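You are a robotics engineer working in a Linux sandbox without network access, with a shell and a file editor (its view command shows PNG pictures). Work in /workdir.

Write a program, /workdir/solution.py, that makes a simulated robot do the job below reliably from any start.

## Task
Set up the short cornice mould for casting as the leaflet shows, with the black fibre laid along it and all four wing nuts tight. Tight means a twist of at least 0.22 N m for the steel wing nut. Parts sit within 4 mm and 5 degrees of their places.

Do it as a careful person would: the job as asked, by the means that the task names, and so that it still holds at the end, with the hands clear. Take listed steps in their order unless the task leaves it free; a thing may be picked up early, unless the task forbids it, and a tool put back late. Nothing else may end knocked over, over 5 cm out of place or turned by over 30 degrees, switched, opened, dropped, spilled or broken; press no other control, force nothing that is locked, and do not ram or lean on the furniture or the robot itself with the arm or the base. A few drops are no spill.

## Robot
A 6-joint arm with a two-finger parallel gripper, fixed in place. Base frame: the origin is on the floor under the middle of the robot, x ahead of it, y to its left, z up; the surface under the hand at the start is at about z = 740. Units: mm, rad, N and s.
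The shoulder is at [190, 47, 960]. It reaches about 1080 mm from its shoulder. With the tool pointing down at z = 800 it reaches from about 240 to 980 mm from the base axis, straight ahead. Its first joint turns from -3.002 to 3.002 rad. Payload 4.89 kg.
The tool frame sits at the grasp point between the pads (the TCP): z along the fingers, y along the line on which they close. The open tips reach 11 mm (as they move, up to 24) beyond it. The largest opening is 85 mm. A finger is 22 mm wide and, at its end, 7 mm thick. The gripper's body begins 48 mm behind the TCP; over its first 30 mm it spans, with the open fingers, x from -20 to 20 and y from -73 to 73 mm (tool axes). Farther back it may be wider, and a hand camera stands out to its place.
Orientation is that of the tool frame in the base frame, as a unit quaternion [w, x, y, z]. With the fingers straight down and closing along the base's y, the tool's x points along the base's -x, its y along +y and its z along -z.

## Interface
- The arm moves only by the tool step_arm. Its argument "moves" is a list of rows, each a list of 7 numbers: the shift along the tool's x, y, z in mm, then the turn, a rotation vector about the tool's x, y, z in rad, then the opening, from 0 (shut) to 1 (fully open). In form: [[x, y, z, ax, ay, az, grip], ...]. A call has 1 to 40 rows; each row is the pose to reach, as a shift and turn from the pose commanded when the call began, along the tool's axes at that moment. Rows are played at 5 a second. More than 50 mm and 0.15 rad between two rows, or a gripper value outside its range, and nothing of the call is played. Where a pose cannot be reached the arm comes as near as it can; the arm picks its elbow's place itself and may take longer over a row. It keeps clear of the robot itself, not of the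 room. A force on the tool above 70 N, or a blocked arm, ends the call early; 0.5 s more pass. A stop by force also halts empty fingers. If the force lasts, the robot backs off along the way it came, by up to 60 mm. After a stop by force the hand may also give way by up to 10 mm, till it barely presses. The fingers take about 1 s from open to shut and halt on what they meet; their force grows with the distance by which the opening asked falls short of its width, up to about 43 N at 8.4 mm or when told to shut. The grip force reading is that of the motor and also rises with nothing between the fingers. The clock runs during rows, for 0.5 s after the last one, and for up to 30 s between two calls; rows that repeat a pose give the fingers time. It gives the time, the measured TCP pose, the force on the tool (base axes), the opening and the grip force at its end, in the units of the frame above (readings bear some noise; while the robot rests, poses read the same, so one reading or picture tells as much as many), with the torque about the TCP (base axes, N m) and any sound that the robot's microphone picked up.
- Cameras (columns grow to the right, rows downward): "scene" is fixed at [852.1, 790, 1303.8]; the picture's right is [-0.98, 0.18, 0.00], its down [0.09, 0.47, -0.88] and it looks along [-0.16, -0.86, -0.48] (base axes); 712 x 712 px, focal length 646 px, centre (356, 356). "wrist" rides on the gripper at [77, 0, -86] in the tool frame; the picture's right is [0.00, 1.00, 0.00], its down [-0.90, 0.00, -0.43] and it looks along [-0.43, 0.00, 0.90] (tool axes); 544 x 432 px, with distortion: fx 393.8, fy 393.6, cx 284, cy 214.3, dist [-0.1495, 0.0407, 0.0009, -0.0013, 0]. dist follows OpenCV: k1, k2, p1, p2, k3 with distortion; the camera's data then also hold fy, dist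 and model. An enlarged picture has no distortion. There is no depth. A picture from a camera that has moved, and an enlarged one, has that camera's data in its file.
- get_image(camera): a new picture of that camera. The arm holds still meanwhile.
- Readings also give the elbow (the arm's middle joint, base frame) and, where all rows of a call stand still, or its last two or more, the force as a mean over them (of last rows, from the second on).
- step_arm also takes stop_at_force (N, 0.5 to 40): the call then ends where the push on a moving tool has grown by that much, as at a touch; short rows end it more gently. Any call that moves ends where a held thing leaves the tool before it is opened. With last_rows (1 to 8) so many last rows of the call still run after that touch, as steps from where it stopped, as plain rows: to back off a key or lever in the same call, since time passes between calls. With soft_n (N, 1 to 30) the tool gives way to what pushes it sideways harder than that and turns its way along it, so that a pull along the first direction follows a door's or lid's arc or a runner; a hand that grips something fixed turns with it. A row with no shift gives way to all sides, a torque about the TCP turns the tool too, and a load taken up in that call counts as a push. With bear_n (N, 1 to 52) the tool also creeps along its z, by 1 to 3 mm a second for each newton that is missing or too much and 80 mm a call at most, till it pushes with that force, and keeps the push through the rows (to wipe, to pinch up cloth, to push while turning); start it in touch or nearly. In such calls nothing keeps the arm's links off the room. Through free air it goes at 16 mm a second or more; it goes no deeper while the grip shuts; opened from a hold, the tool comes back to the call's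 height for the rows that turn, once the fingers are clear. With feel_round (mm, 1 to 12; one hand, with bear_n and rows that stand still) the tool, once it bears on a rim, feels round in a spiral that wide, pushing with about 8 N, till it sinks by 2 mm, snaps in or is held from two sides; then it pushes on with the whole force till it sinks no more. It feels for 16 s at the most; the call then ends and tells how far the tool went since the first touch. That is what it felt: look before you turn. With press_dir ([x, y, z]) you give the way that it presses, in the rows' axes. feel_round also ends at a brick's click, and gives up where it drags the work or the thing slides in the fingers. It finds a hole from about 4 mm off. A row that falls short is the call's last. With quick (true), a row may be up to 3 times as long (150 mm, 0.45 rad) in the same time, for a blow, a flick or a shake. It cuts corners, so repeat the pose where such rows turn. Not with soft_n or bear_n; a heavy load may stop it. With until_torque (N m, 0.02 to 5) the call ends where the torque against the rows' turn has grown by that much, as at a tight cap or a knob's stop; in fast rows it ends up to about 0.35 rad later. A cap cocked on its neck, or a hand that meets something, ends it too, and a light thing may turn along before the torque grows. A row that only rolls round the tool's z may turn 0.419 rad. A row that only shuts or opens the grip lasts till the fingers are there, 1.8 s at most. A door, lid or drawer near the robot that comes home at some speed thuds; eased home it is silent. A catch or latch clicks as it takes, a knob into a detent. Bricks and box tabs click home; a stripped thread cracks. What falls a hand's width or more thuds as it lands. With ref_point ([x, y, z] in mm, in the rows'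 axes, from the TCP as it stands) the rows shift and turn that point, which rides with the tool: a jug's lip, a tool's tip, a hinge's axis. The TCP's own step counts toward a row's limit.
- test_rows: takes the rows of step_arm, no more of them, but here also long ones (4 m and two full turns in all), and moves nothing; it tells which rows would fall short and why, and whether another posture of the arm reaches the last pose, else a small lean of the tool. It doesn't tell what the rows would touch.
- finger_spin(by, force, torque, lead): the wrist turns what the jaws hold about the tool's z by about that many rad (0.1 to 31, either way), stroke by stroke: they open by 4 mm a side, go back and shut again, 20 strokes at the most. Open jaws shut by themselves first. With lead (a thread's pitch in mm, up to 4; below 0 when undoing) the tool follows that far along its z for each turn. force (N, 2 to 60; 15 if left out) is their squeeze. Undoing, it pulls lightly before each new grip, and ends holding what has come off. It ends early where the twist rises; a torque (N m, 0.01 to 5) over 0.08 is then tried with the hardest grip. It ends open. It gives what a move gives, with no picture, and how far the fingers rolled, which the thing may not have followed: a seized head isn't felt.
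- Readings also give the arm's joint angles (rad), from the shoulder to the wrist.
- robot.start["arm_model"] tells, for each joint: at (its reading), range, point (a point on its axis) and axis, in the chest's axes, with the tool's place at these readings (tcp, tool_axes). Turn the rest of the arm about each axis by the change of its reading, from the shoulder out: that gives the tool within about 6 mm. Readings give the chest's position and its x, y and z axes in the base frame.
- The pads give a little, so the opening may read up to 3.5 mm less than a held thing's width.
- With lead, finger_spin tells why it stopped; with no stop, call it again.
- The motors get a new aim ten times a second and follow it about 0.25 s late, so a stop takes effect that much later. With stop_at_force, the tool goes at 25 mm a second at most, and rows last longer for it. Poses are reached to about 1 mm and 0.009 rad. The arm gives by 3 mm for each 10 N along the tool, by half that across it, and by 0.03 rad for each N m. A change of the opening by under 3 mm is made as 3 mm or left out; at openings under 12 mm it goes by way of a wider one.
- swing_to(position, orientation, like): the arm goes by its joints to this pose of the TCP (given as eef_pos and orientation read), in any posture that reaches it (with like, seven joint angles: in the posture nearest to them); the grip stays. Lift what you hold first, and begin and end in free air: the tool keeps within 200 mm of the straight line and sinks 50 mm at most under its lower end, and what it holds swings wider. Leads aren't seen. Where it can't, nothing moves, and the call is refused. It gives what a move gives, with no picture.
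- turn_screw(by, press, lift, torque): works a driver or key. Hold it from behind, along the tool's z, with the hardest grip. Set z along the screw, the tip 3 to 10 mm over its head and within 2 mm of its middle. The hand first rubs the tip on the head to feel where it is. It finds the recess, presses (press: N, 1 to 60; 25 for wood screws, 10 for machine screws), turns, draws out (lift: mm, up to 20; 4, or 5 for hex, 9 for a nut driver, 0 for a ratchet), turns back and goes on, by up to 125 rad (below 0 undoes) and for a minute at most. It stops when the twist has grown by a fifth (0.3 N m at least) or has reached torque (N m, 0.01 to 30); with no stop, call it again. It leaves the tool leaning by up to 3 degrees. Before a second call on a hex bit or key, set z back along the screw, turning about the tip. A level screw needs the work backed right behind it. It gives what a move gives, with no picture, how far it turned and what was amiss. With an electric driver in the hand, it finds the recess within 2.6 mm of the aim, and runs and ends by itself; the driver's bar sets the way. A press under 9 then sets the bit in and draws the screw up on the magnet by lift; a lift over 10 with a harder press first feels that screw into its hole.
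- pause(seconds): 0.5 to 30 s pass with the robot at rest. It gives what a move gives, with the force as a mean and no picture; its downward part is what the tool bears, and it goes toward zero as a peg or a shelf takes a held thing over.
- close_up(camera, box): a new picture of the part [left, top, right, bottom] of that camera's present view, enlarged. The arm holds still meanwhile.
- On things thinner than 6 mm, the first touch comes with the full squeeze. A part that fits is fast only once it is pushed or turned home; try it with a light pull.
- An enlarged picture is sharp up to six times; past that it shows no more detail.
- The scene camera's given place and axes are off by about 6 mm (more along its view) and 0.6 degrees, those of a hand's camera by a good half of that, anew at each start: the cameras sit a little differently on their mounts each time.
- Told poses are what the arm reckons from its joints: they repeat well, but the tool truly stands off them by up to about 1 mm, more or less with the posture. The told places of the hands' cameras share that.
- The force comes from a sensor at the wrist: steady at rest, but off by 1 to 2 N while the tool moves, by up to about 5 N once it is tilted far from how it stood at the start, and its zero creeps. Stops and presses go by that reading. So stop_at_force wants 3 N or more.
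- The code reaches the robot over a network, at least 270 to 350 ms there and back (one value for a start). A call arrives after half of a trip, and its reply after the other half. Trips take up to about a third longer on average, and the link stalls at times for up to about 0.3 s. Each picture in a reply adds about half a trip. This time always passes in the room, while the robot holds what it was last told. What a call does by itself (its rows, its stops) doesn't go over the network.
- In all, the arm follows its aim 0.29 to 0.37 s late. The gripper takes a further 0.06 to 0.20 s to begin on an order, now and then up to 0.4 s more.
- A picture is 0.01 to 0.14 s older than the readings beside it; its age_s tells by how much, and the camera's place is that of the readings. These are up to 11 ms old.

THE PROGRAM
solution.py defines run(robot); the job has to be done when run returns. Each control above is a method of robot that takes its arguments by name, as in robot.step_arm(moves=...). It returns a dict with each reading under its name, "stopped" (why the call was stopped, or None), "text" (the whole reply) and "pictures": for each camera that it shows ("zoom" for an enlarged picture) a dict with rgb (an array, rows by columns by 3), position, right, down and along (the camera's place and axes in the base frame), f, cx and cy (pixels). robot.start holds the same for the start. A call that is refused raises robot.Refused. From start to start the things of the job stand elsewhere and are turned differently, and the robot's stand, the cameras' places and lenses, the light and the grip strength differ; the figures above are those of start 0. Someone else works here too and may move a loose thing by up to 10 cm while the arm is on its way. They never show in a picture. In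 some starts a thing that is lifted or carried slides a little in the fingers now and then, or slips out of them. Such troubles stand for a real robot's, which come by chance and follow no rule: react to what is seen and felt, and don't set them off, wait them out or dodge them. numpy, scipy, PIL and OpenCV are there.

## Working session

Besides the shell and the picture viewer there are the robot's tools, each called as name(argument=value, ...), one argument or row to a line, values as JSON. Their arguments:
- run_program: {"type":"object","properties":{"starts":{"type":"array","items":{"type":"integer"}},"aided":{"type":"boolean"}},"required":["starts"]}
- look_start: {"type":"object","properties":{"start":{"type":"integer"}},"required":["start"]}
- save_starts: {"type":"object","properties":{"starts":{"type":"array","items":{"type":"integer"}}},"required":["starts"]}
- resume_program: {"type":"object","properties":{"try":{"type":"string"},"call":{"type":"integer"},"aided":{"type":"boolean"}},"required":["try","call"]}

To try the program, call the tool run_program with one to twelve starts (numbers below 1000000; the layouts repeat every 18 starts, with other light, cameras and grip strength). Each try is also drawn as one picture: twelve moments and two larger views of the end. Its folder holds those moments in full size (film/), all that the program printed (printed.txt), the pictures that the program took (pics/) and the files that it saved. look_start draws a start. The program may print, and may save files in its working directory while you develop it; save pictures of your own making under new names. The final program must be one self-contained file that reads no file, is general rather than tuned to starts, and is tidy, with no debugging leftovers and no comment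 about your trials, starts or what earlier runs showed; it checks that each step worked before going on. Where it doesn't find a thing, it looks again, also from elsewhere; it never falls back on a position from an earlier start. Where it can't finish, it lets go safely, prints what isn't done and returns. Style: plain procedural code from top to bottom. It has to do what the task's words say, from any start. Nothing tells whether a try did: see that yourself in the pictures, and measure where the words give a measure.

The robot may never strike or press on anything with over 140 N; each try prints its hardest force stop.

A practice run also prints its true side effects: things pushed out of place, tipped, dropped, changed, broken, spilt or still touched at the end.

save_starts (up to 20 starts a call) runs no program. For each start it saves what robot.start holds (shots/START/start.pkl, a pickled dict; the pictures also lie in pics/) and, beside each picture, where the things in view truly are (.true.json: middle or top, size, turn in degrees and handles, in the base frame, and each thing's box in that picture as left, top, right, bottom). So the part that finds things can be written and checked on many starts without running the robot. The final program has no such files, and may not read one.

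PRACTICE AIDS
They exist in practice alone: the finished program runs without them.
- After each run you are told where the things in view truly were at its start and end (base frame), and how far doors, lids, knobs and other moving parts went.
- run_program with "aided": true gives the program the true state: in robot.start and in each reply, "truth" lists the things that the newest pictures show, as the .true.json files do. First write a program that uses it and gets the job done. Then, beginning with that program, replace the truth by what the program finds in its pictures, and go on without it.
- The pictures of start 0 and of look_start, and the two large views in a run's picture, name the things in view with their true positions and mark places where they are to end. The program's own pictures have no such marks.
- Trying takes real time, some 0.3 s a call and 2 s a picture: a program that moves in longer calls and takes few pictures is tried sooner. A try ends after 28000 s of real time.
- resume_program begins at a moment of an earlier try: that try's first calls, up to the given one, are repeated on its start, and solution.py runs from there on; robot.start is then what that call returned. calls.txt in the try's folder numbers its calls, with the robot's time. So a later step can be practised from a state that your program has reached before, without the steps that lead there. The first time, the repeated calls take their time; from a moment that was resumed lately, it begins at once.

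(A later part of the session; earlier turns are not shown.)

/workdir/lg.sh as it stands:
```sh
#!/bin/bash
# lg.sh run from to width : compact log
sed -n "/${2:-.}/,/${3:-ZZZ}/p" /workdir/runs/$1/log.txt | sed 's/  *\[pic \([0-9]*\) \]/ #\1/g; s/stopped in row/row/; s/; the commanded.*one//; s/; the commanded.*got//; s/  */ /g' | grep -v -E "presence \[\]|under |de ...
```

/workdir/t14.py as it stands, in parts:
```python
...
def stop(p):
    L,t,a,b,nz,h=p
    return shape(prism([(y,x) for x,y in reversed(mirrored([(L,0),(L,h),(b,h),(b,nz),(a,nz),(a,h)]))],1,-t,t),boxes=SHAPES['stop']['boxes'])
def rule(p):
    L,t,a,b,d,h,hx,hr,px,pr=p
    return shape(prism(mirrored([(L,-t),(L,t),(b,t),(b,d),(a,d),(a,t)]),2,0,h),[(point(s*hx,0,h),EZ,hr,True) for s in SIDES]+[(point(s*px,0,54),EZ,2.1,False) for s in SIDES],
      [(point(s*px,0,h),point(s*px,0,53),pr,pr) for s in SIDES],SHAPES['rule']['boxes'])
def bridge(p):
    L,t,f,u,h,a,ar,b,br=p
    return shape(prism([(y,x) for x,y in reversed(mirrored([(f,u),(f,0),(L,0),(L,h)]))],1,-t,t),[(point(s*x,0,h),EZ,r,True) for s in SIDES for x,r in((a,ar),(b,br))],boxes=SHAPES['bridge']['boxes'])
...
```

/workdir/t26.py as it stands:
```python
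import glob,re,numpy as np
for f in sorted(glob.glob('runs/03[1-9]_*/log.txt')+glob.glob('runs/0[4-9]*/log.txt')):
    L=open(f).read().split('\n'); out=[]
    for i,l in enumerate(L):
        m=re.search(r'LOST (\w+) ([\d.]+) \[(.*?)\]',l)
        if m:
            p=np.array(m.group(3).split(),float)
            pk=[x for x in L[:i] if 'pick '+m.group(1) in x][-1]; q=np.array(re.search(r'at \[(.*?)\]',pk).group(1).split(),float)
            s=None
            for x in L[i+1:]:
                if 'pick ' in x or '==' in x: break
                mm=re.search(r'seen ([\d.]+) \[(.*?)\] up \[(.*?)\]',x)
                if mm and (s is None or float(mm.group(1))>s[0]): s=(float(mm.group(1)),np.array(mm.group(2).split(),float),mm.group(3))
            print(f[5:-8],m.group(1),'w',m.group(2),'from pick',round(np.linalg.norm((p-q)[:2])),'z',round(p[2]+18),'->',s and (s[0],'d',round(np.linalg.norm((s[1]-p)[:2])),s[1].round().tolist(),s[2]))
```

run_program(
  starts=[20,21,22,23,24,25,26,28,29,30,32,33],
)

```text
start 20: the program ran to its end; ended at 2020 s after 1008 calls; force stops 0; side effects: none; picture: runs/036_start20/film.png
truly, at the start (base frame, mm): green side rule middle [570.0, -85.0, 767.0], turned 49.0 degrees; red end stop middle [854.0, 186.0, 764.0], turned -44.0 degrees; pine lath middle [522.0, -382.0, 750.0], turned -42.0 degrees; blue bridge middle [925.0, -244.0, 755.0], turned 149.0 degrees; green side rule middle [632.0, -138.0, 767.0], turned -133.0 degrees; red end stop middle [814.0, 35.0, 764.0], turned 6.0 degrees; pine lath middle [479.0, -413.0, 750.0], turned -48.0 degrees; blue bridge middle [1079.0, -60.0, 755.0], turned 120.0 degrees; fibre wad middle [890.0, 125.0, 749.0], turned 18.0 degrees; fibre wad middle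 [1025.0, 91.0, 749.0], turned -157.0 degrees; fibre wad middle [973.0, 4.0, 749.0], turned -8.0 degrees; brass pin middle [299.0, -340.0, 763.0], turned -143.0 degrees; brass pin middle [696.0, -574.0, 763.0], turned 178.0 degrees; brass pin middle [455.0, -447.0, 763.0], turned 19.0 degrees; brass pin middle [474.0, -612.0, 763.0], turned -85.0 degrees; steel wing nut middle [396.0, -428.0, 748.0], turned 169.0 degrees
truly, at the end (base frame, mm): green side rule middle [788.0, -293.0, 785.0], turned -135.0 degrees; red end stop middle [623.0, -351.0, 782.0], turned -135.0 degrees; pine lath middle [763.0, -269.0, 804.0], turned 45.0 degrees; blue bridge middle [700.0, -276.0, 815.0], turned 45.0 degrees; green side rule middle [683.0, -188.0, 785.0], turned 45.0 degrees; red end stop middle [846.0, -129.0, 782.0], turned 45.0 degrees; pine lath middle [704.0, -211.0, 804.0], turned -135.0 degrees; blue bridge middle [770.0, -205.0, 815.0], turned 45.0 degrees; fibre wad middle [736.0, -241.0, 799.0], turned -137.0 degrees; fibre wad middle [665.0, -309.0, 799.0], turned -134.0 degrees; fibre wad middle [804.0, -169.0, 799.0], turned -134.0 degrees; brass pin middle [755.0, -190.0, 820.0], turned 178.0 degrees; brass pin middle [714.0, -290.0, 820.0], turned -135.0 degrees; brass pin middle [685.0, -262.0, 820.0], turned 88.0 degrees; brass pin middle [783.0, -219.0, 820.0], turned -9.0 degrees; steel wing nut middle [606.0, -264.0, 809.0], turned -39.0 degrees
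LOST stop 0.0 [-172.1  -16.1   75.9]
LOST lath 0.0 [250.6 -52.2 105.7]
LOST lath 0.0 [ 21.8 -35.9 104.4]
The mould is set up.

start 21: the program ran to its end; ended at 4920 s after 2450 calls; force stops 0; side effects: cast bridge1 on the floor; picture: runs/036_start21/film.png
truly, at the start (base frame, mm): green side rule middle [511.0, 241.0, 767.0], turned 90.0 degrees; red end stop middle [574.0, 463.0, 764.0], turned -101.0 degrees; pine lath middle [685.0, -45.0, 750.0], turned 0.0 degrees; blue bridge middle [824.0, 455.0, 755.0], turned -81.0 degrees; green side rule middle [569.0, 213.0, 767.0], turned -90.0 degrees; red end stop middle [562.0, 536.0, 764.0], turned 73.0 degrees; pine lath middle [779.0, -98.0, 750.0], turned 5.0 degrees; blue bridge middle [763.0, 502.0, 755.0], turned -90.0 degrees; fibre wad middle [605.0, 685.0, 749.0], turned -141.0 degrees; fibre wad middle [811.0, 606.0, 749.0], turned 53.0 degrees; fibre wad middle [712.0, 617.0, 749.0], turned 62.0 degrees; brass pin middle [556.0, -128.0, 763.0], turned 0.0 degrees; brass pin middle [708.0, -235.0, 763.0], turned 179.0 degrees; brass pin middle [900.0, 185.0, 763.0], turned 81.0 degrees; brass pin middle [668.0, -314.0, 763.0], turned -130.0 degrees; steel wing nut middle [619.0, -201.0, 748.0], turned -121.0 degrees
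truly, at the end (base frame, mm): green side rule middle [666.0, 200.0, 785.0], turned 90.0 degrees; red end stop middle [740.0, 43.0, 782.0], turned -90.0 degrees; pine lath middle [699.0, 199.0, 804.0], turned 90.0 degrees; blue bridge middle [742.0, 250.0, 815.0], turned 90.0 degrees; green side rule middle [815.0, 200.0, 785.0], turned -90.0 degrees; red end stop middle [740.0, 356.0, 782.0], turned 90.0 degrees; pine lath middle [781.0, 198.0, 804.0], turned 90.0 degrees; blue bridge middle [256.0, -251.0, 15.0], turned 10.0 degrees; fibre wad middle [740.0, 299.0, 799.0], turned -91.0 degrees; fibre wad middle [741.0, 100.0, 799.0], turned -90.0 degrees; fibre wad middle [739.0, 199.0, 799.0], turned -90.0 degrees; brass pin middle [646.0, 540.0, 746.0], turned -170.0 degrees; brass pin middle [531.0, 484.0, 763.0], turned 26.0 degrees; brass pin middle [900.0, 185.0, 763.0], turned 81.0 degrees; brass pin middle [668.0, -314.0, 763.0], turned -130.0 degrees; steel wing nut middle [666.0, 308.0, 809.0], turned -159.0 degrees
]
LOST pin 0.0 [159.4 -60.6  91.6]
LOST bridge 0.0 [241.3 -34.8  91. ]
LOST lath 0.0 [ 0.  41.9 48.8]
LOST bridge 0.0 [ 301.8 -171.5  171.6]
FAILED right bridge
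FAILED right bridge
FAILED right bridge
Not done: right bridge, far left pin, near left pin, far right pin, near right pin

start 22: the program ran to its end; ended at 1868 s after 934 calls; force stops 0; side effects: none; picture: runs/036_start22/film.png
truly, at the start (base frame, mm): green side rule middle [531.0, -63.0, 767.0], turned 46.0 degrees; red end stop middle [768.0, 52.0, 764.0], turned -179.0 degrees; pine lath middle [453.0, -375.0, 750.0], turned -45.0 degrees; blue bridge middle [868.0, -75.0, 755.0], turned -131.0 degrees; green side rule middle [552.0, -167.0, 767.0], turned -135.0 degrees; red end stop middle [825.0, -97.0, 764.0], turned -141.0 degrees; pine lath middle [396.0, -397.0, 750.0], turned -45.0 degrees; blue bridge middle [919.0, -29.0, 755.0], turned -136.0 degrees; fibre wad middle [934.0, 97.0, 749.0], turned -78.0 degrees; fibre wad middle [733.0, 161.0, 749.0], turned 74.0 degrees; fibre wad middle [1068.0, -37.0, 749.0], turned 91.0 degrees; brass pin middle [414.0, -475.0, 763.0], turned -154.0 degrees; brass pin middle [615.0, -624.0, 763.0], turned 73.0 degrees; brass pin middle [562.0, -668.0, 763.0], turned -156.0 degrees; brass pin middle [256.0, -453.0, 763.0], turned -9.0 degrees; steel wing nut middle [683.0, -483.0, 748.0], turned 73.0 degrees
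truly, at the end (base frame, mm): green side rule middle [718.0, -293.0, 785.0], turned -135.0 degrees; red end stop middle [791.0, -42.0, 758.0], turned 132.0 degrees; pine lath middle [453.0, -375.0, 750.0], turned -45.0 degrees; blue bridge middle [876.0, -69.0, 755.0], turned -137.0 degrees; green side rule middle [613.0, -187.0, 785.0], turned 45.0 degrees; red end stop middle [840.0, -88.0, 746.0], turned -159.0 degrees; pine lath middle [396.0, -397.0, 750.0], turned -45.0 degrees; blue bridge middle [919.0, -29.0, 755.0], turned -136.0 degrees; fibre wad middle [934.0, 97.0, 749.0], turned -78.0 degrees; fibre wad middle [733.0, 161.0, 749.0], turned 74.0 degrees; fibre wad middle [1092.0, -27.0, 749.0], turned 55.0 degrees; brass pin middle [414.0, -475.0, 763.0], turned -154.0 degrees; brass pin middle [615.0, -624.0, 763.0], turned 73.0 degrees; brass pin middle [562.0, -668.0, 763.0], turned -156.0 degrees; brass pin middle [256.0, -453.0, 763.0], turned -9.0 degrees; steel wing nut middle [536.0, -264.0, 809.0], turned 131.0 degrees
LOST wad 26.5 [-427.7  143.2   67.7]
LOST stop 0.0 [-189.1  -27.2   74.9]
FAILED left end stop
FAILED left end stop
FAILED left end stop
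Not done: left end stop, right end stop, left fibre wad, middle fibre wad, right fibre wad, far lath, near lath, left br

start 23: the program ran to its end; ended at 2074 s after 974 calls; force stops 0; side effects: none; picture: runs/036_start23/film.png
truly, at the start (base frame, mm): green side rule middle [400.0, 480.0, 767.0], turned 136.0 degrees; red end stop middle [536.0, 867.0, 764.0], turned -120.0 degrees; pine lath middle [699.0, 417.0, 750.0], turned 49.0 degrees; blue bridge middle [398.0, 822.0, 755.0], turned -45.0 degrees; green side rule middle [471.0, 492.0, 767.0], turned -48.0 degrees; red end stop middle [293.0, 716.0, 764.0], turned -173.0 degrees; pine lath middle [728.0, 382.0, 750.0], turned 45.0 degrees; blue bridge middle [399.0, 903.0, 755.0], turned -42.0 degrees; fibre wad middle [177.0, 779.0, 749.0], turned -2.0 degrees; fibre wad middle [106.0, 892.0, 749.0], turned -118.0 degrees; fibre wad middle [289.0, 922.0, 749.0], turned 2.0 degrees; brass pin middle [545.0, 333.0, 763.0], turned -38.0 degrees; brass pin middle [755.0, 298.0, 763.0], turned 170.0 degrees; brass pin middle [787.0, 259.0, 763.0], turned 35.0 degrees; brass pin middle [721.0, 624.0, 763.0], turned -171.0 degrees; steel wing nut middle [756.0, 242.0, 748.0], turned -42.0 degrees
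truly, at the end (base frame, mm): green side rule middle [611.0, 682.0, 785.0], turned -45.0 degrees; red end stop middle [534.0, 894.0, 746.0], turned -122.0 degrees; pine lath middle [699.0, 417.0, 750.0], turned 49.0 degrees; blue bridge middle [398.0, 822.0, 755.0], turned -45.0 degrees; green side rule middle [505.0, 577.0, 785.0], turned 135.0 degrees; red end stop middle [448.0, 741.0, 782.0], turned 135.0 degrees; pine lath middle [728.0, 382.0, 750.0], turned 45.0 degrees; blue bridge middle [399.0, 903.0, 755.0], turned -42.0 degrees; fibre wad middle [177.0, 779.0, 749.0], turned -2.0 degrees; fibre wad middle [106.0, 892.0, 749.0], turned -118.0 degrees; fibre wad middle [212.0, 680.0, 749.0], turned -59.0 degrees; brass pin middle [545.0, 333.0, 763.0], turned -38.0 degrees; brass pin middle [755.0, 298.0, 763.0], turned 170.0 degrees; brass pin middle [787.0, 259.0, 763.0], turned 35.0 degrees; brass pin middle [721.0, 624.0, 763.0], turned -171.0 degrees; steel wing nut middle [430.0, 653.0, 809.0], turned 59.0 degrees
LOST rule 0.0 [-0.5 44.4 86.7]
LOST nut 0.0 [ 40.  -57.3  95.1]
LOST nut 0.0 [217.7  41.9 113.8]
FAILED right end stop
FAILED right end stop
FAILED right end stop
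Not done: right end stop, left fibre wad, middle fibre wad, right fibre wad, far lath, near lath, left bridge, right bri

start 24: the program ran to its end; ended at 8634 s after 2945 calls; force stops 0; side effects: none; picture: runs/036_start24/film.png
truly, at the start (base frame, mm): green side rule middle [517.0, 120.0, 767.0], turned 89.0 degrees; red end stop middle [604.0, 406.0, 764.0], turned -101.0 degrees; pine lath middle [685.0, -95.0, 750.0], turned 0.0 degrees; blue bridge middle [891.0, 417.0, 755.0], turned -174.0 degrees; green side rule middle [583.0, 158.0, 767.0], turned -95.0 degrees; red end stop middle [627.0, 527.0, 764.0], turned -85.0 degrees; pine lath middle [781.0, -172.0, 750.0], turned -180.0 degrees; blue bridge middle [763.0, 452.0, 755.0], turned -90.0 degrees; fibre wad middle [533.0, 620.0, 749.0], turned -161.0 degrees; fibre wad middle [745.0, 640.0, 749.0], turned 28.0 degrees; fibre wad middle [815.0, 529.0, 749.0], turned 13.0 degrees; brass pin middle [590.0, -271.0, 763.0], turned -131.0 degrees; brass pin middle [552.0, -269.0, 763.0], turned 63.0 degrees; brass pin middle [872.0, 106.0, 763.0], turned -152.0 degrees; brass pin middle [900.0, -3.0, 763.0], turned 154.0 degrees; steel wing nut middle [893.0, -237.0, 748.0], turned -97.0 degrees
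truly, at the end (base frame, mm): green side rule middle [665.0, 150.0, 785.0], turned 90.0 degrees; red end stop middle [604.0, 406.0, 764.0], turned -101.0 degrees; pine lath middle [685.0, -95.0, 750.0], turned 0.0 degrees; blue bridge middle [891.0, 417.0, 755.0], turned -174.0 degrees; green side rule middle [815.0, 150.0, 785.0], turned -90.0 degrees; red end stop middle [627.0, 527.0, 764.0], turned -85.0 degrees; pine lath middle [781.0, -172.0, 750.0], turned -180.0 degrees; blue bridge middle [763.0, 452.0, 755.0], turned -90.0 degrees; fibre wad middle [533.0, 620.0, 749.0], turned -161.0 degrees; fibre wad middle [745.0, 640.0, 749.0], turned 28.0 degrees; fibre wad middle [815.0, 529.0, 749.0], turned 13.0 degrees; brass pin middle [590.0, -271.0, 763.0], turned -131.0 degrees; brass pin middle [552.0, -269.0, 763.0], turned 63.0 degrees; brass pin middle [872.0, 106.0, 763.0], turned -152.0 degrees; brass pin middle [900.0, -3.0, 763.0], turned 154.0 degrees; steel wing nut middle [815.0, 258.0, 809.0], turned 14.0 degrees
LOST rule 0.0 [  0.1 -74.9  82.4]
LOST nut 0.0 [  0.1 -75.3 159.1]
FAILED near right wing nut
FAILED near right wing nut
FAILED near right wing nut
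Not done: near right wing nut, left end stop, right end stop, left fibre wad, middle fibre wad, right fibre wad, far lat

start 25: the program ran to its end; ended at 3639 s after 1573 calls; force stops 0; side effects: none; picture: runs/036_start25/film.png
truly, at the start (base frame, mm): green side rule middle [589.0, -93.0, 767.0], turned 44.0 degrees; red end stop middle [799.0, 14.0, 764.0], turned -132.0 degrees; pine lath middle [505.0, -367.0, 750.0], turned -49.0 degrees; blue bridge middle [998.0, -154.0, 755.0], turned -139.0 degrees; green side rule middle [621.0, -147.0, 767.0], turned -135.0 degrees; red end stop middle [863.0, 98.0, 764.0], turned 117.0 degrees; pine lath middle [488.0, -410.0, 750.0], turned -45.0 degrees; blue bridge middle [1089.0, -86.0, 755.0], turned 15.0 degrees; fibre wad middle [829.0, 192.0, 749.0], turned 145.0 degrees; fibre wad middle [1030.0, 136.0, 749.0], turned -12.0 degrees; fibre wad middle [983.0, -17.0, 749.0], turned -131.0 degrees; brass pin middle [300.0, -467.0, 763.0], turned 66.0 degrees; brass pin middle [706.0, -549.0, 763.0], turned -176.0 degrees; brass pin middle [575.0, -598.0, 763.0], turned 4.0 degrees; brass pin middle [407.0, -434.0, 763.0], turned 51.0 degrees; steel wing nut middle [318.0, -412.0, 748.0], turned -45.0 degrees
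truly, at the end (base frame, mm): green side rule middle [789.0, -293.0, 785.0], turned -135.0 degrees; red end stop middle [846.0, -129.0, 782.0], turned -135.0 degrees; pine lath middle [505.0, -367.0, 750.0], turned -49.0 degrees; blue bridge middle [998.0, -154.0, 755.0], turned -139.0 degrees; green side rule middle [683.0, -188.0, 785.0], turned 45.0 degrees; red end stop middle [362.0, -602.0, 764.0], turned 60.0 degrees; pine lath middle [488.0, -410.0, 750.0], turned -45.0 degrees; blue bridge middle [1089.0, -86.0, 755.0], turned 15.0 degrees; fibre wad middle [829.0, 192.0, 749.0], turned 145.0 degrees; fibre wad middle [1030.0, 136.0, 749.0], turned -12.0 degrees; fibre wad middle [983.0, -17.0, 749.0], turned -131.0 degrees; brass pin middle [300.0, -467.0, 763.0], turned 66.0 degrees; brass pin middle [706.0, -549.0, 763.0], turned -176.0 degrees; brass pin middle [575.0, -598.0, 763.0], turned 4.0 degrees; brass pin middle [407.0, -434.0, 763.0], turned 51.0 degrees; steel wing nut middle [712.0, -369.0, 809.0], turned -40.0 degrees
LOST nut 0.0 [147.3 -51.5 136.3]
LOST stop 0.0 [-157.3    0.5   77. ]
FAILED left end stop
FAILED left end stop
FAILED left end stop
Not done: left end stop, right end stop, left fibre wad, middle fibre wad, right fibre wad, far lath, near lath, left br

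start 26: the program ran to its end; ended at 5922 s after 2990 calls; force stops 1, the hardest at 86 N; side effects: cast bridge0 on the floor; cast pin0 on the floor; picture: runs/036_start26/film.png
truly, at the start (base frame, mm): green side rule middle [502.0, -153.0, 767.0], turned 46.0 degrees; red end stop middle [726.0, 21.0, 764.0], turned 124.0 degrees; pine lath middle [430.0, -437.0, 750.0], turned -42.0 degrees; blue bridge middle [801.0, -88.0, 755.0], turned -143.0 degrees; green side rule middle [592.0, -195.0, 767.0], turned -136.0 degrees; red end stop middle [804.0, 192.0, 764.0], turned -46.0 degrees; pine lath middle [417.0, -481.0, 750.0], turned -45.0 degrees; blue bridge middle [861.0, 60.0, 755.0], turned -40.0 degrees; fibre wad middle [856.0, 158.0, 749.0], turned -154.0 degrees; fibre wad middle [1045.0, -167.0, 749.0], turned -108.0 degrees; fibre wad middle [1077.0, -42.0, 749.0], turned -53.0 degrees; brass pin middle [426.0, -552.0, 763.0], turned 9.0 degrees; brass pin middle [505.0, -738.0, 770.0], turned -81.0 degrees; brass pin middle [696.0, -518.0, 763.0], turned 171.0 degrees; brass pin middle [352.0, -564.0, 763.0], turned 62.0 degrees; steel wing nut middle [319.0, -613.0, 748.0], turned 3.0 degrees
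truly, at the end (base frame, mm): green side rule middle [718.0, -364.0, 785.0], turned -135.0 degrees; red end stop middle [553.0, -422.0, 782.0], turned -135.0 degrees; pine lath middle [692.0, -339.0, 804.0], turned -135.0 degrees; blue bridge middle [556.0, 320.0, 9.0], turned -100.0 degrees; green side rule middle [612.0, -259.0, 785.0], turned 45.0 degrees; red end stop middle [775.0, -199.0, 782.0], turned -135.0 degrees; pine lath middle [620.0, -299.0, 802.0], turned -135.0 degrees; blue bridge middle [856.0, 64.0, 755.0], turned -90.0 degrees; fibre wad middle [593.0, -383.0, 799.0], turned -135.0 degrees; fibre wad middle [737.0, -243.0, 799.0], turned -138.0 degrees; fibre wad middle [665.0, -311.0, 799.0], turned -135.0 degrees; brass pin middle [486.0, 295.0, 6.0], turned 91.0 degrees; brass pin middle [505.0, -738.0, 770.0], turned -81.0 degrees; brass pin middle [767.0, -49.0, 746.0], turned 144.0 degrees; brass pin middle [629.0, -273.0, 786.0], turned -46.0 degrees; steel wing nut middle [641.0, -440.0, 809.0], turned -46.0 degrees

LOST lath 0.0 [183.1   4.8 107.9]
LOST lath 0.0 [353.5 -53.8  96.9]
LOST bridge 0.0 [-137.6  -10.    98.8]
LOST bridge 0.0 [-400.3 -129.4   66.7]
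LOST lath 0.0 [ 65.5 -29.   97.1]
FAILED right bridge
Not done: near lath, left bridge, right bridge, far left pin, near left pin, far right pin, near right pin

start 28: the program ran to its end; ended at 2131 s after 1154 calls; force stops 0; side effects: none; picture: runs/036_start28/film.png
truly, at the start (base frame, mm): green side rule middle [321.0, 418.0, 767.0], turned 134.0 degrees; red end stop middle [37.0, 835.0, 764.0], turned 130.0 degrees; pine lath middle [634.0, 358.0, 750.0], turned 43.0 degrees; blue bridge middle [335.0, 755.0, 755.0], turned -51.0 degrees; green side rule middle [402.0, 439.0, 767.0], turned -48.0 degrees; red end stop middle [199.0, 635.0, 764.0], turned -28.0 degrees; pine lath middle [636.0, 302.0, 750.0], turned 44.0 degrees; blue bridge middle [299.0, 813.0, 755.0], turned -46.0 degrees; fibre wad middle [92.0, 728.0, 749.0], turned 135.0 degrees; fibre wad middle [165.0, 785.0, 749.0], turned 123.0 degrees; fibre wad middle [214.0, 898.0, 749.0], turned -35.0 degrees; brass pin middle [723.0, 324.0, 763.0], turned 50.0 degrees; brass pin middle [937.0, 380.0, 763.0], turned 21.0 degrees; brass pin middle [655.0, 433.0, 757.0], turned -144.0 degrees; brass pin middle [850.0, 422.0, 763.0], turned 157.0 degrees; steel wing nut middle [668.0, 77.0, 748.0], turned 125.0 degrees
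truly, at the end (base frame, mm): green side rule middle [435.0, 507.0, 785.0], turned 135.0 degrees; red end stop middle [375.0, 669.0, 782.0], turned 135.0 degrees; pine lath middle [458.0, 530.0, 804.0], turned -45.0 degrees; blue bridge middle [453.0, 594.0, 815.0], turned -45.0 degrees; green side rule middle [541.0, 611.0, 785.0], turned -45.0 degrees; red end stop middle [598.0, 448.0, 782.0], turned 135.0 degrees; pine lath middle [515.0, 587.0, 804.0], turned 135.0 degrees; blue bridge middle [524.0, 524.0, 815.0], turned -45.0 degrees; fibre wad middle [559.0, 487.0, 799.0], turned -46.0 degrees; fibre wad middle [418.0, 629.0, 799.0], turned -44.0 degrees; fibre wad middle [488.0, 558.0, 799.0], turned -44.0 degrees; brass pin middle [439.0, 580.0, 820.0], turned 158.0 degrees; brass pin middle [538.0, 539.0, 820.0], turned 59.0 degrees; brass pin middle [510.0, 509.0, 820.0], turned -90.0 degrees; brass pin middle [467.0, 608.0, 820.0], turned 115.0 degrees; steel wing nut middle [512.0, 430.0, 809.0], turned 26.0 degrees
57.1  230.1]
LOST wad 26.6 [-387.1  -68.5   67.6]
LOST wad 27.7 [-400.2 -158.8   85.5]
LOST lath 0.0 [ -1.3 -41.1  47. ]
[pic 962 ]    LOST bridge 0.0 [49.4  0.2 73.9]
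LOST pin 0.0 [ 95.5  65.3 105.4]
The mould is set up.

start 29: the program ran to its end; ended at 5316 s after 2386 calls; force stops 0; side effects: none; picture: runs/036_start29/film.png
truly, at the start (base frame, mm): green side rule middle [335.0, 453.0, 767.0], turned 136.0 degrees; red end stop middle [189.0, 657.0, 764.0], turned -80.0 degrees; pine lath middle [670.0, 407.0, 750.0], turned 44.0 degrees; blue bridge middle [409.0, 833.0, 755.0], turned 122.0 degrees; green side rule middle [408.0, 461.0, 767.0], turned -46.0 degrees; red end stop middle [173.0, 882.0, 764.0], turned -153.0 degrees; pine lath middle [681.0, 351.0, 750.0], turned 43.0 degrees; blue bridge middle [363.0, 877.0, 755.0], turned -41.0 degrees; fibre wad middle [134.0, 752.0, 749.0], turned 160.0 degrees; fibre wad middle [25.0, 823.0, 749.0], turned 150.0 degrees; fibre wad middle [285.0, 966.0, 749.0], turned 165.0 degrees; brass pin middle [728.0, 549.0, 763.0], turned -172.0 degrees; brass pin middle [722.0, 603.0, 763.0], turned 55.0 degrees; brass pin middle [634.0, 226.0, 763.0], turned 60.0 degrees; brass pin middle [707.0, 320.0, 763.0], turned -112.0 degrees; steel wing nut middle [696.0, 244.0, 748.0], turned -94.0 degrees
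truly, at the end (base frame, mm): green side rule middle [577.0, 647.0, 785.0], turned -45.0 degrees; red end stop middle [413.0, 706.0, 782.0], turned -45.0 degrees; pine lath middle [552.0, 625.0, 804.0], turned -45.0 degrees; blue bridge middle [559.0, 560.0, 815.0], turned -46.0 degrees; green side rule middle [470.0, 542.0, 785.0], turned 135.0 degrees; red end stop middle [635.0, 484.0, 782.0], turned 135.0 degrees; pine lath middle [494.0, 566.0, 804.0], turned -45.0 degrees; blue bridge middle [488.0, 630.0, 815.0], turned -45.0 degrees; fibre wad middle [453.0, 665.0, 799.0], turned -44.0 degrees; fibre wad middle [524.0, 594.0, 799.0], turned -46.0 degrees; fibre wad middle [595.0, 523.0, 799.0], turned -44.0 degrees; brass pin middle [545.0, 546.0, 820.0], turned -122.0 degrees; brass pin middle [502.0, 644.0, 820.0], turned 94.0 degrees; brass pin middle [474.0, 615.0, 820.0], turned -163.0 degrees; brass pin middle [574.0, 574.0, 820.0], turned -64.0 degrees; steel wing nut middle [652.0, 570.0, 809.0], turned 139.0 degrees
2.3 24.5 97.7]
LOST stop 0.0 [-235.7  -97.4   73.6]
LOST wad 27.2 [-513.7 -189.4  106.7]
LOST lath 0.0 [ 42.5  36.  106.4]
LOST bridge 0.0 [-215.7   87.7   74.4]
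LOST bridge 0.0 [-248.7  -15.6  155.9]
The mould is set up.

start 30: the program ran to its end; ended at 6256 s after 2374 calls; force stops 0; side effects: none; picture: runs/036_start30/film.png
truly, at the start (base frame, mm): green side rule middle [429.0, -310.0, 767.0], turned 50.0 degrees; red end stop middle [665.0, -145.0, 764.0], turned -161.0 degrees; pine lath middle [368.0, -569.0, 750.0], turned -52.0 degrees; blue bridge middle [724.0, -507.0, 755.0], turned -53.0 degrees; green side rule middle [515.0, -325.0, 767.0], turned -135.0 degrees; red end stop middle [834.0, 53.0, 764.0], turned 175.0 degrees; pine lath middle [346.0, -622.0, 750.0], turned -45.0 degrees; blue bridge middle [887.0, -224.0, 755.0], turned 32.0 degrees; fibre wad middle [871.0, -77.0, 749.0], turned 138.0 degrees; fibre wad middle [815.0, -279.0, 749.0], turned -28.0 degrees; fibre wad middle [732.0, -46.0, 749.0], turned 95.0 degrees; brass pin middle [455.0, -784.0, 763.0], turned -152.0 degrees; brass pin middle [593.0, -697.0, 763.0], turned 118.0 degrees; brass pin middle [600.0, -618.0, 763.0], turned 163.0 degrees; brass pin middle [283.0, -812.0, 763.0], turned 19.0 degrees; steel wing nut middle [244.0, -584.0, 748.0], turned -129.0 degrees
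truly, at the end (base frame, mm): green side rule middle [541.0, -400.0, 785.0], turned 45.0 degrees; red end stop middle [665.0, -145.0, 764.0], turned -161.0 degrees; pine lath middle [368.0, -569.0, 750.0], turned -52.0 degrees; blue bridge middle [724.0, -507.0, 755.0], turned -53.0 degrees; green side rule middle [648.0, -505.0, 785.0], turned -135.0 degrees; red end stop middle [834.0, 53.0, 764.0], turned 175.0 degrees; pine lath middle [346.0, -622.0, 750.0], turned -45.0 degrees; blue bridge middle [887.0, -224.0, 755.0], turned 32.0 degrees; fibre wad middle [871.0, -77.0, 749.0], turned 138.0 degrees; fibre wad middle [815.0, -279.0, 749.0], turned -28.0 degrees; fibre wad middle [732.0, -46.0, 749.0], turned 95.0 degrees; brass pin middle [455.0, -784.0, 763.0], turned -152.0 degrees; brass pin middle [593.0, -697.0, 763.0], turned 118.0 degrees; brass pin middle [283.0, -812.0, 763.0], turned 19.0 degrees; steel wing nut middle [244.0, -584.0, 748.0], turned -129.0 degrees; steel wing nut middle [723.0, -429.0, 809.0], turned -33.0 degrees
nut 0.0 [14.5 45.5 82.8]
LOST nut 0.0 [14.2 45.8 82.6]
LOST nut 0.0 [15.5 45.2 82.6]
LOST nut 0.0 [16.  46.3 82.7]
LOST nut 0.0 [17.2 45.6 83.1]
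LOST nut 0.0 [16.5 46.  82.6]
FAILED far right wing nut
Not done: far right wing nut, near left wing nut, near right wing nut, left end stop, right end stop, left fibre wad, mi

start 32: the program ran to its end; ended at 2925 s after 1491 calls; force stops 2, the hardest at 134 N; side effects: none; picture: runs/036_start32/film.png
truly, at the start (base frame, mm): green side rule middle [456.0, -130.0, 767.0], turned 44.0 degrees; red end stop middle [638.0, -22.0, 764.0], turned -137.0 degrees; pine lath middle [365.0, -445.0, 750.0], turned -47.0 degrees; blue bridge middle [800.0, -188.0, 755.0], turned 42.0 degrees; green side rule middle [467.0, -242.0, 767.0], turned -137.0 degrees; red end stop middle [699.0, 41.0, 764.0], turned 88.0 degrees; pine lath middle [305.0, -462.0, 750.0], turned -44.0 degrees; blue bridge middle [815.0, -102.0, 755.0], turned -149.0 degrees; fibre wad middle [877.0, -15.0, 749.0], turned -166.0 degrees; fibre wad middle [1012.0, -202.0, 749.0], turned -21.0 degrees; fibre wad middle [909.0, 87.0, 749.0], turned -20.0 degrees; brass pin middle [649.0, -452.0, 763.0], turned 27.0 degrees; brass pin middle [565.0, -711.0, 763.0], turned -112.0 degrees; brass pin middle [440.0, -464.0, 763.0], turned 35.0 degrees; brass pin middle [278.0, -612.0, 763.0], turned -180.0 degrees; steel wing nut middle [210.0, -566.0, 748.0], turned 33.0 degrees
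truly, at the end (base frame, mm): green side rule middle [647.0, -364.0, 785.0], turned -135.0 degrees; red end stop middle [706.0, -201.0, 782.0], turned -135.0 degrees; pine lath middle [623.0, -342.0, 804.0], turned 45.0 degrees; blue bridge middle [560.0, -347.0, 815.0], turned 45.0 degrees; green side rule middle [541.0, -259.0, 785.0], turned 45.0 degrees; red end stop middle [483.0, -424.0, 782.0], turned 45.0 degrees; pine lath middle [565.0, -284.0, 804.0], turned -135.0 degrees; blue bridge middle [630.0, -277.0, 815.0], turned -135.0 degrees; fibre wad middle [666.0, -241.0, 799.0], turned -136.0 degrees; fibre wad middle [523.0, -383.0, 799.0], turned -135.0 degrees; fibre wad middle [595.0, -311.0, 799.0], turned -136.0 degrees; brass pin middle [644.0, -290.0, 820.0], turned -113.0 degrees; brass pin middle [616.0, -263.0, 820.0], turned -76.0 degrees; brass pin middle [573.0, -361.0, 820.0], turned 67.0 degrees; brass pin middle [546.0, -333.0, 820.0], turned 165.0 degrees; steel wing nut middle [465.0, -335.0, 809.0], turned -57.0 degrees
0 [490.7  20.2 163.8]
[pic 852 ]    LOST bridge 0.0 [49.7  0.4 60.8]
LOST pin 0.0 [435.5 -11.1  66. ]
LOST pin 0.0 [295.4  29.5  82.1]
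LOST pin 0.0 [165.   37.   89.6]
LOST pin 0.0 [222.7  61.7  71.9]
The mould is set up.

start 33: the program ran to its end; ended at 524 s after 267 calls; force stops 0; side effects: cast rule1 on the floor; picture: runs/036_start33/film.png
truly, at the start (base frame, mm): green side rule middle [304.0, 428.0, 767.0], turned 134.0 degrees; red end stop middle [178.0, 648.0, 764.0], turned 165.0 degrees; pine lath middle [597.0, 381.0, 750.0], turned 45.0 degrees; blue bridge middle [322.0, 794.0, 755.0], turned -56.0 degrees; green side rule middle [367.0, 480.0, 767.0], turned -46.0 degrees; red end stop middle [117.0, 868.0, 764.0], turned -128.0 degrees; pine lath middle [626.0, 349.0, 750.0], turned 45.0 degrees; blue bridge middle [281.0, 891.0, 755.0], turned -44.0 degrees; fibre wad middle [229.0, 969.0, 749.0], turned 67.0 degrees; fibre wad middle [99.0, 763.0, 749.0], turned 5.0 degrees; fibre wad middle [9.0, 820.0, 749.0], turned -149.0 degrees; brass pin middle [700.0, 616.0, 763.0], turned -112.0 degrees; brass pin middle [817.0, 460.0, 763.0], turned -165.0 degrees; brass pin middle [744.0, 180.0, 763.0], turned 109.0 degrees; brass pin middle [748.0, 413.0, 763.0], turned 88.0 degrees; steel wing nut middle [547.0, 191.0, 748.0], turned -18.0 degrees
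truly, at the end (base frame, mm): green side rule middle [505.0, 647.0, 785.0], turned -45.0 degrees; red end stop middle [178.0, 648.0, 764.0], turned 165.0 degrees; pine lath middle [597.0, 381.0, 750.0], turned 45.0 degrees; blue bridge middle [322.0, 794.0, 755.0], turned -56.0 degrees; green side rule middle [341.0, 31.0, 41.0], turned -38.0 degrees; red end stop middle [117.0, 868.0, 764.0], turned -128.0 degrees; pine lath middle [626.0, 349.0, 750.0], turned 45.0 degrees; blue bridge middle [281.0, 891.0, 755.0], turned -44.0 degrees; fibre wad middle [229.0, 969.0, 749.0], turned 67.0 degrees; fibre wad middle [99.0, 763.0, 749.0], turned 5.0 degrees; fibre wad middle [9.0, 820.0, 749.0], turned -149.0 degrees; brass pin middle [700.0, 616.0, 763.0], turned -112.0 degrees; brass pin middle [817.0, 460.0, 763.0], turned -165.0 degrees; brass pin middle [744.0, 180.0, 763.0], turned 109.0 degrees; brass pin middle [748.0, 413.0, 763.0], turned 88.0 degrees; steel wing nut middle [547.0, 191.0, 748.0], turned -18.0 degrees
LOST rule 0.0 [  15.5 -131.8  108.6]
FAILED near side rule
FAILED near side rule
FAILED near side rule
Not done: near side rule, far left wing nut, far right wing nut, near left wing nut, near right wing nut, left end stop,
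```

```bash
cd /workdir
cat > ev.sh <<'E'
#!/bin/bash
# ev.sh run from to width : event log only
./lg.sh "$1" "$2" "$3" 400 | sed 's/#[0-9]* //g' | grep -v -E "in hand|hub|stroke|pull|tighten|recognise|SLID|drift|grooves|turned|pressed|nut over|see nut|aligned|presence" | cut -c1-${4:-125}
E
chmod +x ev.sh; ./ev.sh 036_start22 'left_end' 'FAILED' | head -50; echo ....; ./ev.sh 036_start23 'right_end' 'FAILED' | head -30
```

```text
== left_end_stop call 578 t=1139 cpu=36
 pick stop cost 1.6 at [-280.2 -134.2 -17.9] open 32 lean 0.0 G [ 0. 0. 53.5] [ 0. 0. -1.]
 refit stop 0.99 [ 0. -0. -0.5] [-0. 0.2 -0.2]
 down True [-0.8 0.1 -0.5] [-0.6 0. -0.5]
 shut 12.0 32.8 [-0.6 -0.2 -0.4]
 INJECT stop [-203.6 -41.4 73.4]
 LOST stop 0.0 [-189.1 -27.2 74.9]
 look again stop
 suspect [-228.6 -22.6 32.6] 0.84
 seen 0.54 [-204.9 -19.4 -3.1] up [0.01, -1.0, -0.06] yaw 88
 suspect [-231. -5.7 32.5] 0.89
 seen 0.53 [-204.7 -19.5 -7.1] up [0.06, -0.99, 0.1] yaw 87
 suspect [-231.2 -4.2 32.6] 0.87
 seen 0.46 [-242.6 -18.1 -11.4] up [-0.01, -0.15, 0.99] yaw -94
 pick stop cost 2.1 at [-215.2 11.7 -17.8] open 32 lean 0.0 G [ 3. 0. 55.] [-0.2 0. -1. ]
 look again bridge
 suspect [-266.7 29. 15. ] 0.74
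 seen 0.98 [-270.4 28. -18.3] up [0.0, -0.0, 1.0] yaw -92
 pick stop cost 1.6 at [-215.2 11.7 -17.8] open 32 lean 0.0 G [ 0. 0. 53.5] [ 0. 0. -1.]
 refit stop 0.46 [ 1.2 0.1 -0.1] [-0.1 0.3 7.4]
 look again stop
 suspect [-219.6 -26.2 28.7] 0.89
 seen 0.58 [-254.6 -16.6 -3.4] up [0.08, -0.99, -0.15] yaw -91
 suspect [-218.8 -33.3 -15.8] 0.89
 seen 0.46 [-212.7 -29.2 -12.2] up [0.03, 0.5, 0.86] yaw -92
 suspect [-210.7 -31. 22.4] 0.92
 seen 0.56 [-253.6 -22.1 -8. ] up [0.02, 0.81, 0.59] yaw 91
 look again stop
 suspect [-207.5 -56.7 27.6] 0.85
 seen 0.47 [-237. -17.5 0.6] up [-0.3, -0.64, 0.71] yaw -105
 suspect [ -0. -0. -18.] 0.0
 suspect [-240. -26.8 -6.6] 0.9
 seen 0.48 [-221.5 -36.1 -14.3] up [0.0, 0.34, 0.94] yaw -91
 suspect [ -0. -0. -18.] 0.0
 suspect [-223. 14.2 28.8] 0.91
 seen 0.56 [-254. 14.6 -1.5] up [-0.09, 0.99, -0.12] yaw 90
 suspect [ -0. -0. -18.] 0.0
FAILED left end stop
== left_end_stop call 805 t=1597 cpu=71
 look again stop
 suspect [-201.5 -27.2 29.3] 0.84
 seen 0.5 [-250.1 -17.5 -8.3] up [0.04, -0.9, 0.43] yaw -96
 suspect [ -0. -0. -18.] 0.0
 suspect [-208.1 7. 14.5] 0.9
 seen 0.59 [-254.4 15.3 -1.7] up [0.1, -0.99, -0.13] yaw -90
 suspect [ -0. -0. -18.] 0.0
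 suspect [-213.2 -29.1 25. ] 0.92
 seen 0.48 [-243.1 -17.8 -15.2] up [-0.03, -0.28, 0.96] yaw -92
 suspect [ -0. -0. -18.] 0.0
FAILED left end stop
....
== right_end_stop call 905 t=1905 cpu=169
 pick stop cost 5.1 at [-183.9 152.6 -17.8] open 32 lean 0.3 G [ 0. 0. 53.5] [ 0. 0. -1.]
 refit stop 0.49 [-2.1 -0.5 -0. ] [ -0.3 0. -75.4]
 look again stop
 suspect [-207.8 182.7 -13.6] 0.81
 seen 0.56 [-209.5 189.8 -10.1] up [-0.03, -0.9, 0.43] yaw -170
 suspect [-207.4 148.1 42.3] 0.88
 seen 0.55 [-206.4 181.9 -5.7] up [-0.1, -0.77, 0.63] yaw -171
 suspect [-203.4 169. 31. ] 0.82
 seen 0.71 [-209.5 194. -12.8] up [-0.0, 1.0, 0.01] yaw 11
 fetch stop False
 fetch stop False
FAILED right end stop
== right_end_stop call 973 t=2043 cpu=188
 fetch stop False
 fetch stop False
FAILED right end stop
== right_end_stop call 973 t=2043 cpu=197
 fetch stop False
 fetch stop False
FAILED right end stop
```

```bash
cd /workdir && python3 t26.py 2>/dev/null | tail -30; grep -n "STOPPED" runs/036_start{32,26}/log.txt | grep -v "left the tool" | cut -c1-220
```

```text
036_start30 nut w 0.0 from pick 0 z 100 -> (0.82, 'd', 1, [10.0, 46.0, 35.0], '-0.0, -0.64, -0.77')
036_start30 nut w 0.0 from pick 1 z 101 -> (0.81, 'd', 1, [10.0, 46.0, 35.0], '0.0, 0.64, -0.77')
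036_start30 nut w 0.0 from pick 1 z 100 -> (0.81, 'd', 2, [10.0, 46.0, 35.0], '0.0, 0.64, -0.77')
036_start30 nut w 0.0 from pick 1 z 101 -> (0.8, 'd', 1, [12.0, 46.0, 35.0], '0.0, 0.64, -0.77')
036_start30 nut w 0.0 from pick 1 z 100 -> (0.79, 'd', 1, [12.0, 46.0, 35.0], '-0.0, -0.64, -0.77')
036_start30 nut w 0.0 from pick 1 z 101 -> (0.8, 'd', 1, [12.0, 46.0, 35.0], '-0.0, -0.64, -0.77')
036_start30 nut w 0.0 from pick 1 z 100 -> (0.79, 'd', 1, [12.0, 46.0, 35.0], '0.0, 0.64, -0.77')
036_start30 nut w 0.0 from pick 1 z 101 -> (0.79, 'd', 1, [13.0, 46.0, 35.0], '-0.0, -0.64, -0.77')
036_start30 nut w 0.0 from pick 1 z 100 -> (0.8, 'd', 1, [12.0, 46.0, 35.0], '0.0, 0.63, -0.77')
036_start30 nut w 0.0 from pick 1 z 101 -> (0.78, 'd', 1, [12.0, 46.0, 35.0], '0.0, 0.64, -0.77')
036_start30 nut w 0.0 from pick 1 z 101 -> (0.8, 'd', 1, [12.0, 46.0, 35.0], '-0.0, -0.63, -0.77')
036_start30 nut w 0.0 from pick 1 z 101 -> (0.79, 'd', 1, [13.0, 46.0, 35.0], '-0.0, -0.64, -0.77')
036_start30 nut w 0.0 from pick 1 z 101 -> (0.79, 'd', 2, [14.0, 46.0, 35.0], '0.0, 0.64, -0.77')
036_start30 nut w 0.0 from pick 1 z 100 -> (0.81, 'd', 1, [14.0, 46.0, 35.0], '0.0, 0.64, -0.77')
036_start30 nut w 0.0 from pick 1 z 101 -> (0.81, 'd', 1, [14.0, 46.0, 35.0], '-0.0, -0.64, -0.77')
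036_start30 nut w 0.0 from pick 1 z 101 -> (0.79, 'd', 1, [15.0, 46.0, 35.0], '0.0, 0.64, -0.77')
036_start30 nut w 0.0 from pick 1 z 101 -> (0.78, 'd', 2, [16.0, 46.0, 35.0], '0.0, 0.64, -0.77')
036_start30 nut w 0.0 from pick 0 z 101 -> (0.81, 'd', 1, [17.0, 46.0, 35.0], '-0.0, -0.64, -0.77')
036_start30 nut w 0.0 from pick 1 z 101 -> (0.81, 'd', 1, [17.0, 46.0, 35.0], '-0.0, -0.63, -0.78')
036_start30 nut w 0.0 from pick 1 z 101 -> (0.79, 'd', 1, [17.0, 46.0, 35.0], '0.0, 0.64, -0.77')
036_start32 nut w 0.0 from pick 429 z 138 -> (0.9, 'd', 39, [230.0, 27.0, -11.0], '-0.26, -0.96, -0.0')
036_start32 stop w 0.0 from pick 189 z 96 -> (0.85, 'd', 2, [-158.0, 1.0, -1.0], '0.0, 0.01, 1.0')
036_start32 lath w 0.0 from pick 1 z 86 -> (0.91, 'd', 32, [491.0, 21.0, -12.0], '-0.0, -1.0, 0.07')
036_start32 lath w 0.0 from pick 1 z 182 -> (0.9, 'd', 74, [562.0, 41.0, -19.0], '-0.0, 0.1, 1.0')
036_start32 bridge w 0.0 from pick 289 z 79 -> (0.98, 'd', 1, [50.0, 0.0, 42.0], '0.0, 0.0, 1.0')
036_start32 pin w 0.0 from pick 0 z 84 -> (0.84, 'd', 220, [216.0, 3.0, -17.0], '0.67, 0.72, 0.16')
036_start32 pin w 0.0 from pick 146 z 100 -> (0.94, 'd', 16, [312.0, 28.0, -18.0], '-0.0, 0.0, 1.0')
036_start32 pin w 0.0 from pick 147 z 108 -> (0.81, 'd', 114, [279.0, 36.0, 27.0], '-0.0, 0.01, -1.0')
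036_start32 pin w 0.0 from pick 1 z 90 -> (0.83, 'd', 134, [351.0, 23.0, -16.0], '-0.21, 0.97, 0.12')
036_start33 rule w 0.0 from pick 10 z 127 -> None
runs/036_start32/log.txt:651:    STOPPED 1252 stopped in row 12: the force on the tool passed its limit at 134 N (the readings are from after the stop); the commanded pose is now the measured one
runs/036_start32/log.txt:664:    STOPPED 1278 stopped in row 13: the force on the tool passed its limit at 99 N (the readings are from after the stop); the commanded pose is now the measured one
runs/036_start26/log.txt:723:    STOPPED 1375 stopped in row 3: it sank and bears again, or is held from two sides; the commanded pose is now the measured one
runs/036_start26/log.txt:781:    STOPPED 1466 stopped in row 3: the force on the tool passed its limit at 86 N (the readings are from after the stop); the commanded pose is now the measured one
runs/036_start26/log.txt:959:    STOPPED 1786 stopped in row 3: it sank and bears again, or is held from two sides; the commanded pose is now the measured one
runs/036_start26/log.txt:976:    STOPPED 1810 stopped in row 3: it sank and bears again, or is held from two sides; the commanded pose is now the measured one
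runs/036_start26/log.txt:1024:    STOPPED 1885 stopped in row 3: it sank and bears again, or is held from two sides; the commanded pose is now the measured one
runs/036_start26/log.txt:1033:    STOPPED 1895 stopped in row 3: it sank and bears again, or is held from two sides; the commanded pose is now the measured one
runs/036_start26/log.txt:1097:    STOPPED 2084 stopped in row 3: it sank and bears again, or is held from two sides; the commanded pose is now the measured one
runs/036_start26/log.txt:1425:    STOPPED 2667 stopped in row 3: it sank and bears again, or is held from two sides; the commanded pose is now the measured one
runs/036_start26/log.txt:1495:    STOPPED 2819 stopped in row 3: it sank and bears again, or is held from two sides; the commanded pose is now the measured one
runs/036_start26/log.txt:1504:    STOPPED 2827 stopped in row 3: it sank and bears again, or is held from two sides; the commanded pose is now the measured one
```

```bash
cd /workdir && for r in 031 033 035; do grep -h "LOST" runs/${r}_*/log.txt | sed 's/.*LOST//' ; done | awk '{print $1}' | sort | uniq -c; grep -c LOST runs/03[135]_*/log.txt | cut -d: -f2 | tr '\n' ' '
```

```text
      3 bridge
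      2 lath
     11 nut
      5 pin
      2 rule
      5 wad
0 0 1 0 0 0 0 1 0 1 0 0 0 3 0 3 0 0 3 6 1 2 0 0 0 1 1 0 0 0 0 2 0 0 1 2 
```

```bash
cd /workdir && sed -n 628,668p runs/036_start32/log.txt | sed 's/  *\[pic \([0-9]*\) \]/ #\1/g; s/  */ /g' | grep -v recognise | cut -c1-150; echo ....; sed -n 766,784p runs/036_start26/log.txt | sed 's/  *\[pic \([0-9]*\) \]/ #\1/g; s/  */ /g' | grep -v recognise | cut -c1-150; sed -n '1250,1253p' runs/036_start32/calls.txt | cut -c1-250
```

```text
 #1211 refit pin 0.77 [ 0.1 -1.7 -1.1] [36.9 4.6 2.4]
 down True [-0.8 -0.4 0.4] [-2.1 -1.6 1.5]
 shut 14.0 33.8 [-2.2 -1.8 1.7]
 #1216 in hand pin 0.91 [0.1 2.9 0. ] [ 30.4 0.4 -115.4] w 14.0
 SLID pin 1216 0.91 [1.9 2.1 0.4] [ 30.4 0.4 -115.4]
 in hand pin 0.91 [0. 2.9 0.1] [ 31.9 0.3 -114.8] w 14.0
 SLID pin 1216 0.91 [1.9 2.2 0.4] [ 31.9 0.3 -114.8]
 depth error -0.25735669042265386
 #1219 in hand pin 0.94 [ 0.6 1.3 -0. ] [-2.3 0.3 -0.7] w 14.0
 #1221 in hand pin 0.88 [-0.9 -1.6 -0. ] [ -3.7 -0.9 119.8] w 14.0
 SLID pin 1221 0.88 [-1. -1.1 -1.1] [ -3.7 -0.9 119.8]
 #1223 in hand pin 0.96 [-0.1 0.2 -0. ] [-0.1 -0. -0. ] w 14.0
 lower 0.3 [0.3 0.9 0. ] [-2. -1.8 1.8] [ 0. -0.1 -0. ] False
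 look again pin
 #1229 #1231 #1233 suspect [ 398.2 -130.3 -14.4] 0.73
 seen 0.86 [ 398.2 -129. -16.1] up [-0.53, 0.83, 0.14] yaw 6
 pick pin cost 4.4 at [ 398.2 -129. -16.1] open 34 lean 0.0 G [-3.2 5. 60.8] [ 0.2 -0.3 -0.9]
 #1241 drift 56.7 595
 #1243 presence []
 #1244 refit pin 0.89 [ 1.9 -1. 0.6] [-19.1 -21.7 276.4]
 down True [ 94.3 16.7 -68.4] [-3. 0. 1.8]
 shut 0.0 27.4 [-3. -0.1 1.9]
 STOPPED 1252 stopped in row 12: the force on the tool passed its limit at 134 N (the readings are from after the stop); the commanded pose is now the
 retire stopped in row 12: the force on the tool passed its limit at 134 N (the readings are from after the stop); the commanded pose is now the measu
 look again pin
 drift 4.9 37
 #1255 #1257 #1259 suspect [ 398.2 -129.9 -14. ] 0.75
 seen 0.82 [ 398.6 -129.5 -15.4] up [0.35, 0.93, 0.11] yaw 14
 pick pin cost 4.5 at [ 398.6 -129.5 -15.4] open 34 lean 0.0 G [ 2.1 5.6 60.8] [-0.1 -0.3 -0.9]
 #1267 drift 57.1 602
 #1269 presence []
 #1270 refit pin 0.84 [ 0. -2.5 -0.3] [-44.8 1.5 163.4]
 down True [ 96. 0.3 -67. ] [-3.8 -0.8 1.7]
 shut 0.0 27.5 [-3.8 -0.8 1.8]
 STOPPED 1278 stopped in row 13: the force on the tool passed its limit at 99 N (the readings are from after the stop); the commanded pose is now the 
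 retire stopped in row 13: the force on the tool passed its limit at 99 N (the readings are from after the stop); the commanded pose is now the measur
 look again pin
 #1281 #1283 #1285 suspect [ 398.3 -130.5 -14.1] 0.74
....
 look again pin
 #1443 #1445 #1447 suspect [194.9 -96.5 -17.6] 0.52
 seen 0.77 [185.1 -60.4 16.2] up [0.15, -0.73, -0.67] yaw 161
 fetch pin True
 pick pin cost 16.1 at [185.1 -60.4 16.2] open 58.67753624426954 lean 0.0 G [ 1.2 -19.5 8.3] [0. 0.8 0.7]
 #1455 #1457 presence []
 #1458 refit pin 0.56 [-0.7 1.3 -1.6] [-10. 49.2 44.8]
 down True [ 0.2 -0.4 -0.2] [-0.1 -0.4 0.1]
 shut 36.7 29.7 [-0.7 -0.4 0.4]
 #1464 in hand pin 0.49 [-4.3 -0.5 1. ] [ 14.5 166.4 6.4] w 36.7
 SLID pin 1464 0.49 [-4.2 -0.9 -0.9] [ 14.5 166.4 6.4]
 in hand pin 0.48 [-3.7 0.1 1.1] [ 5.9 170.8 4.1] w 36.7
 SLID pin 1464 0.48 [-3.5 -0.9 -1.3] [ 5.9 170.8 4.1]
 depth error -4.388386251605198
 STOPPED 1466 stopped in row 3: the force on the tool passed its limit at 86 N (the readings are from after the stop); the commanded pose is now the m
 #1467 in hand pin 0.51 [-8.6 -0. 1. ] [ 4.3 124.7 19.3] w 35.4
 SLID pin 1467 0.51 [-8. -2.9 -1.7] [ 4.3 124.7 19.3]
 STOPPED 1468 stopped in row 4: the held thing left the tool; the commanded pose is now the measured one
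1250 2473.2 s step_arm
1251 2475.4 s step_arm
1252 2478.7 s step_arm
1253 2480.6 s step_arm
```

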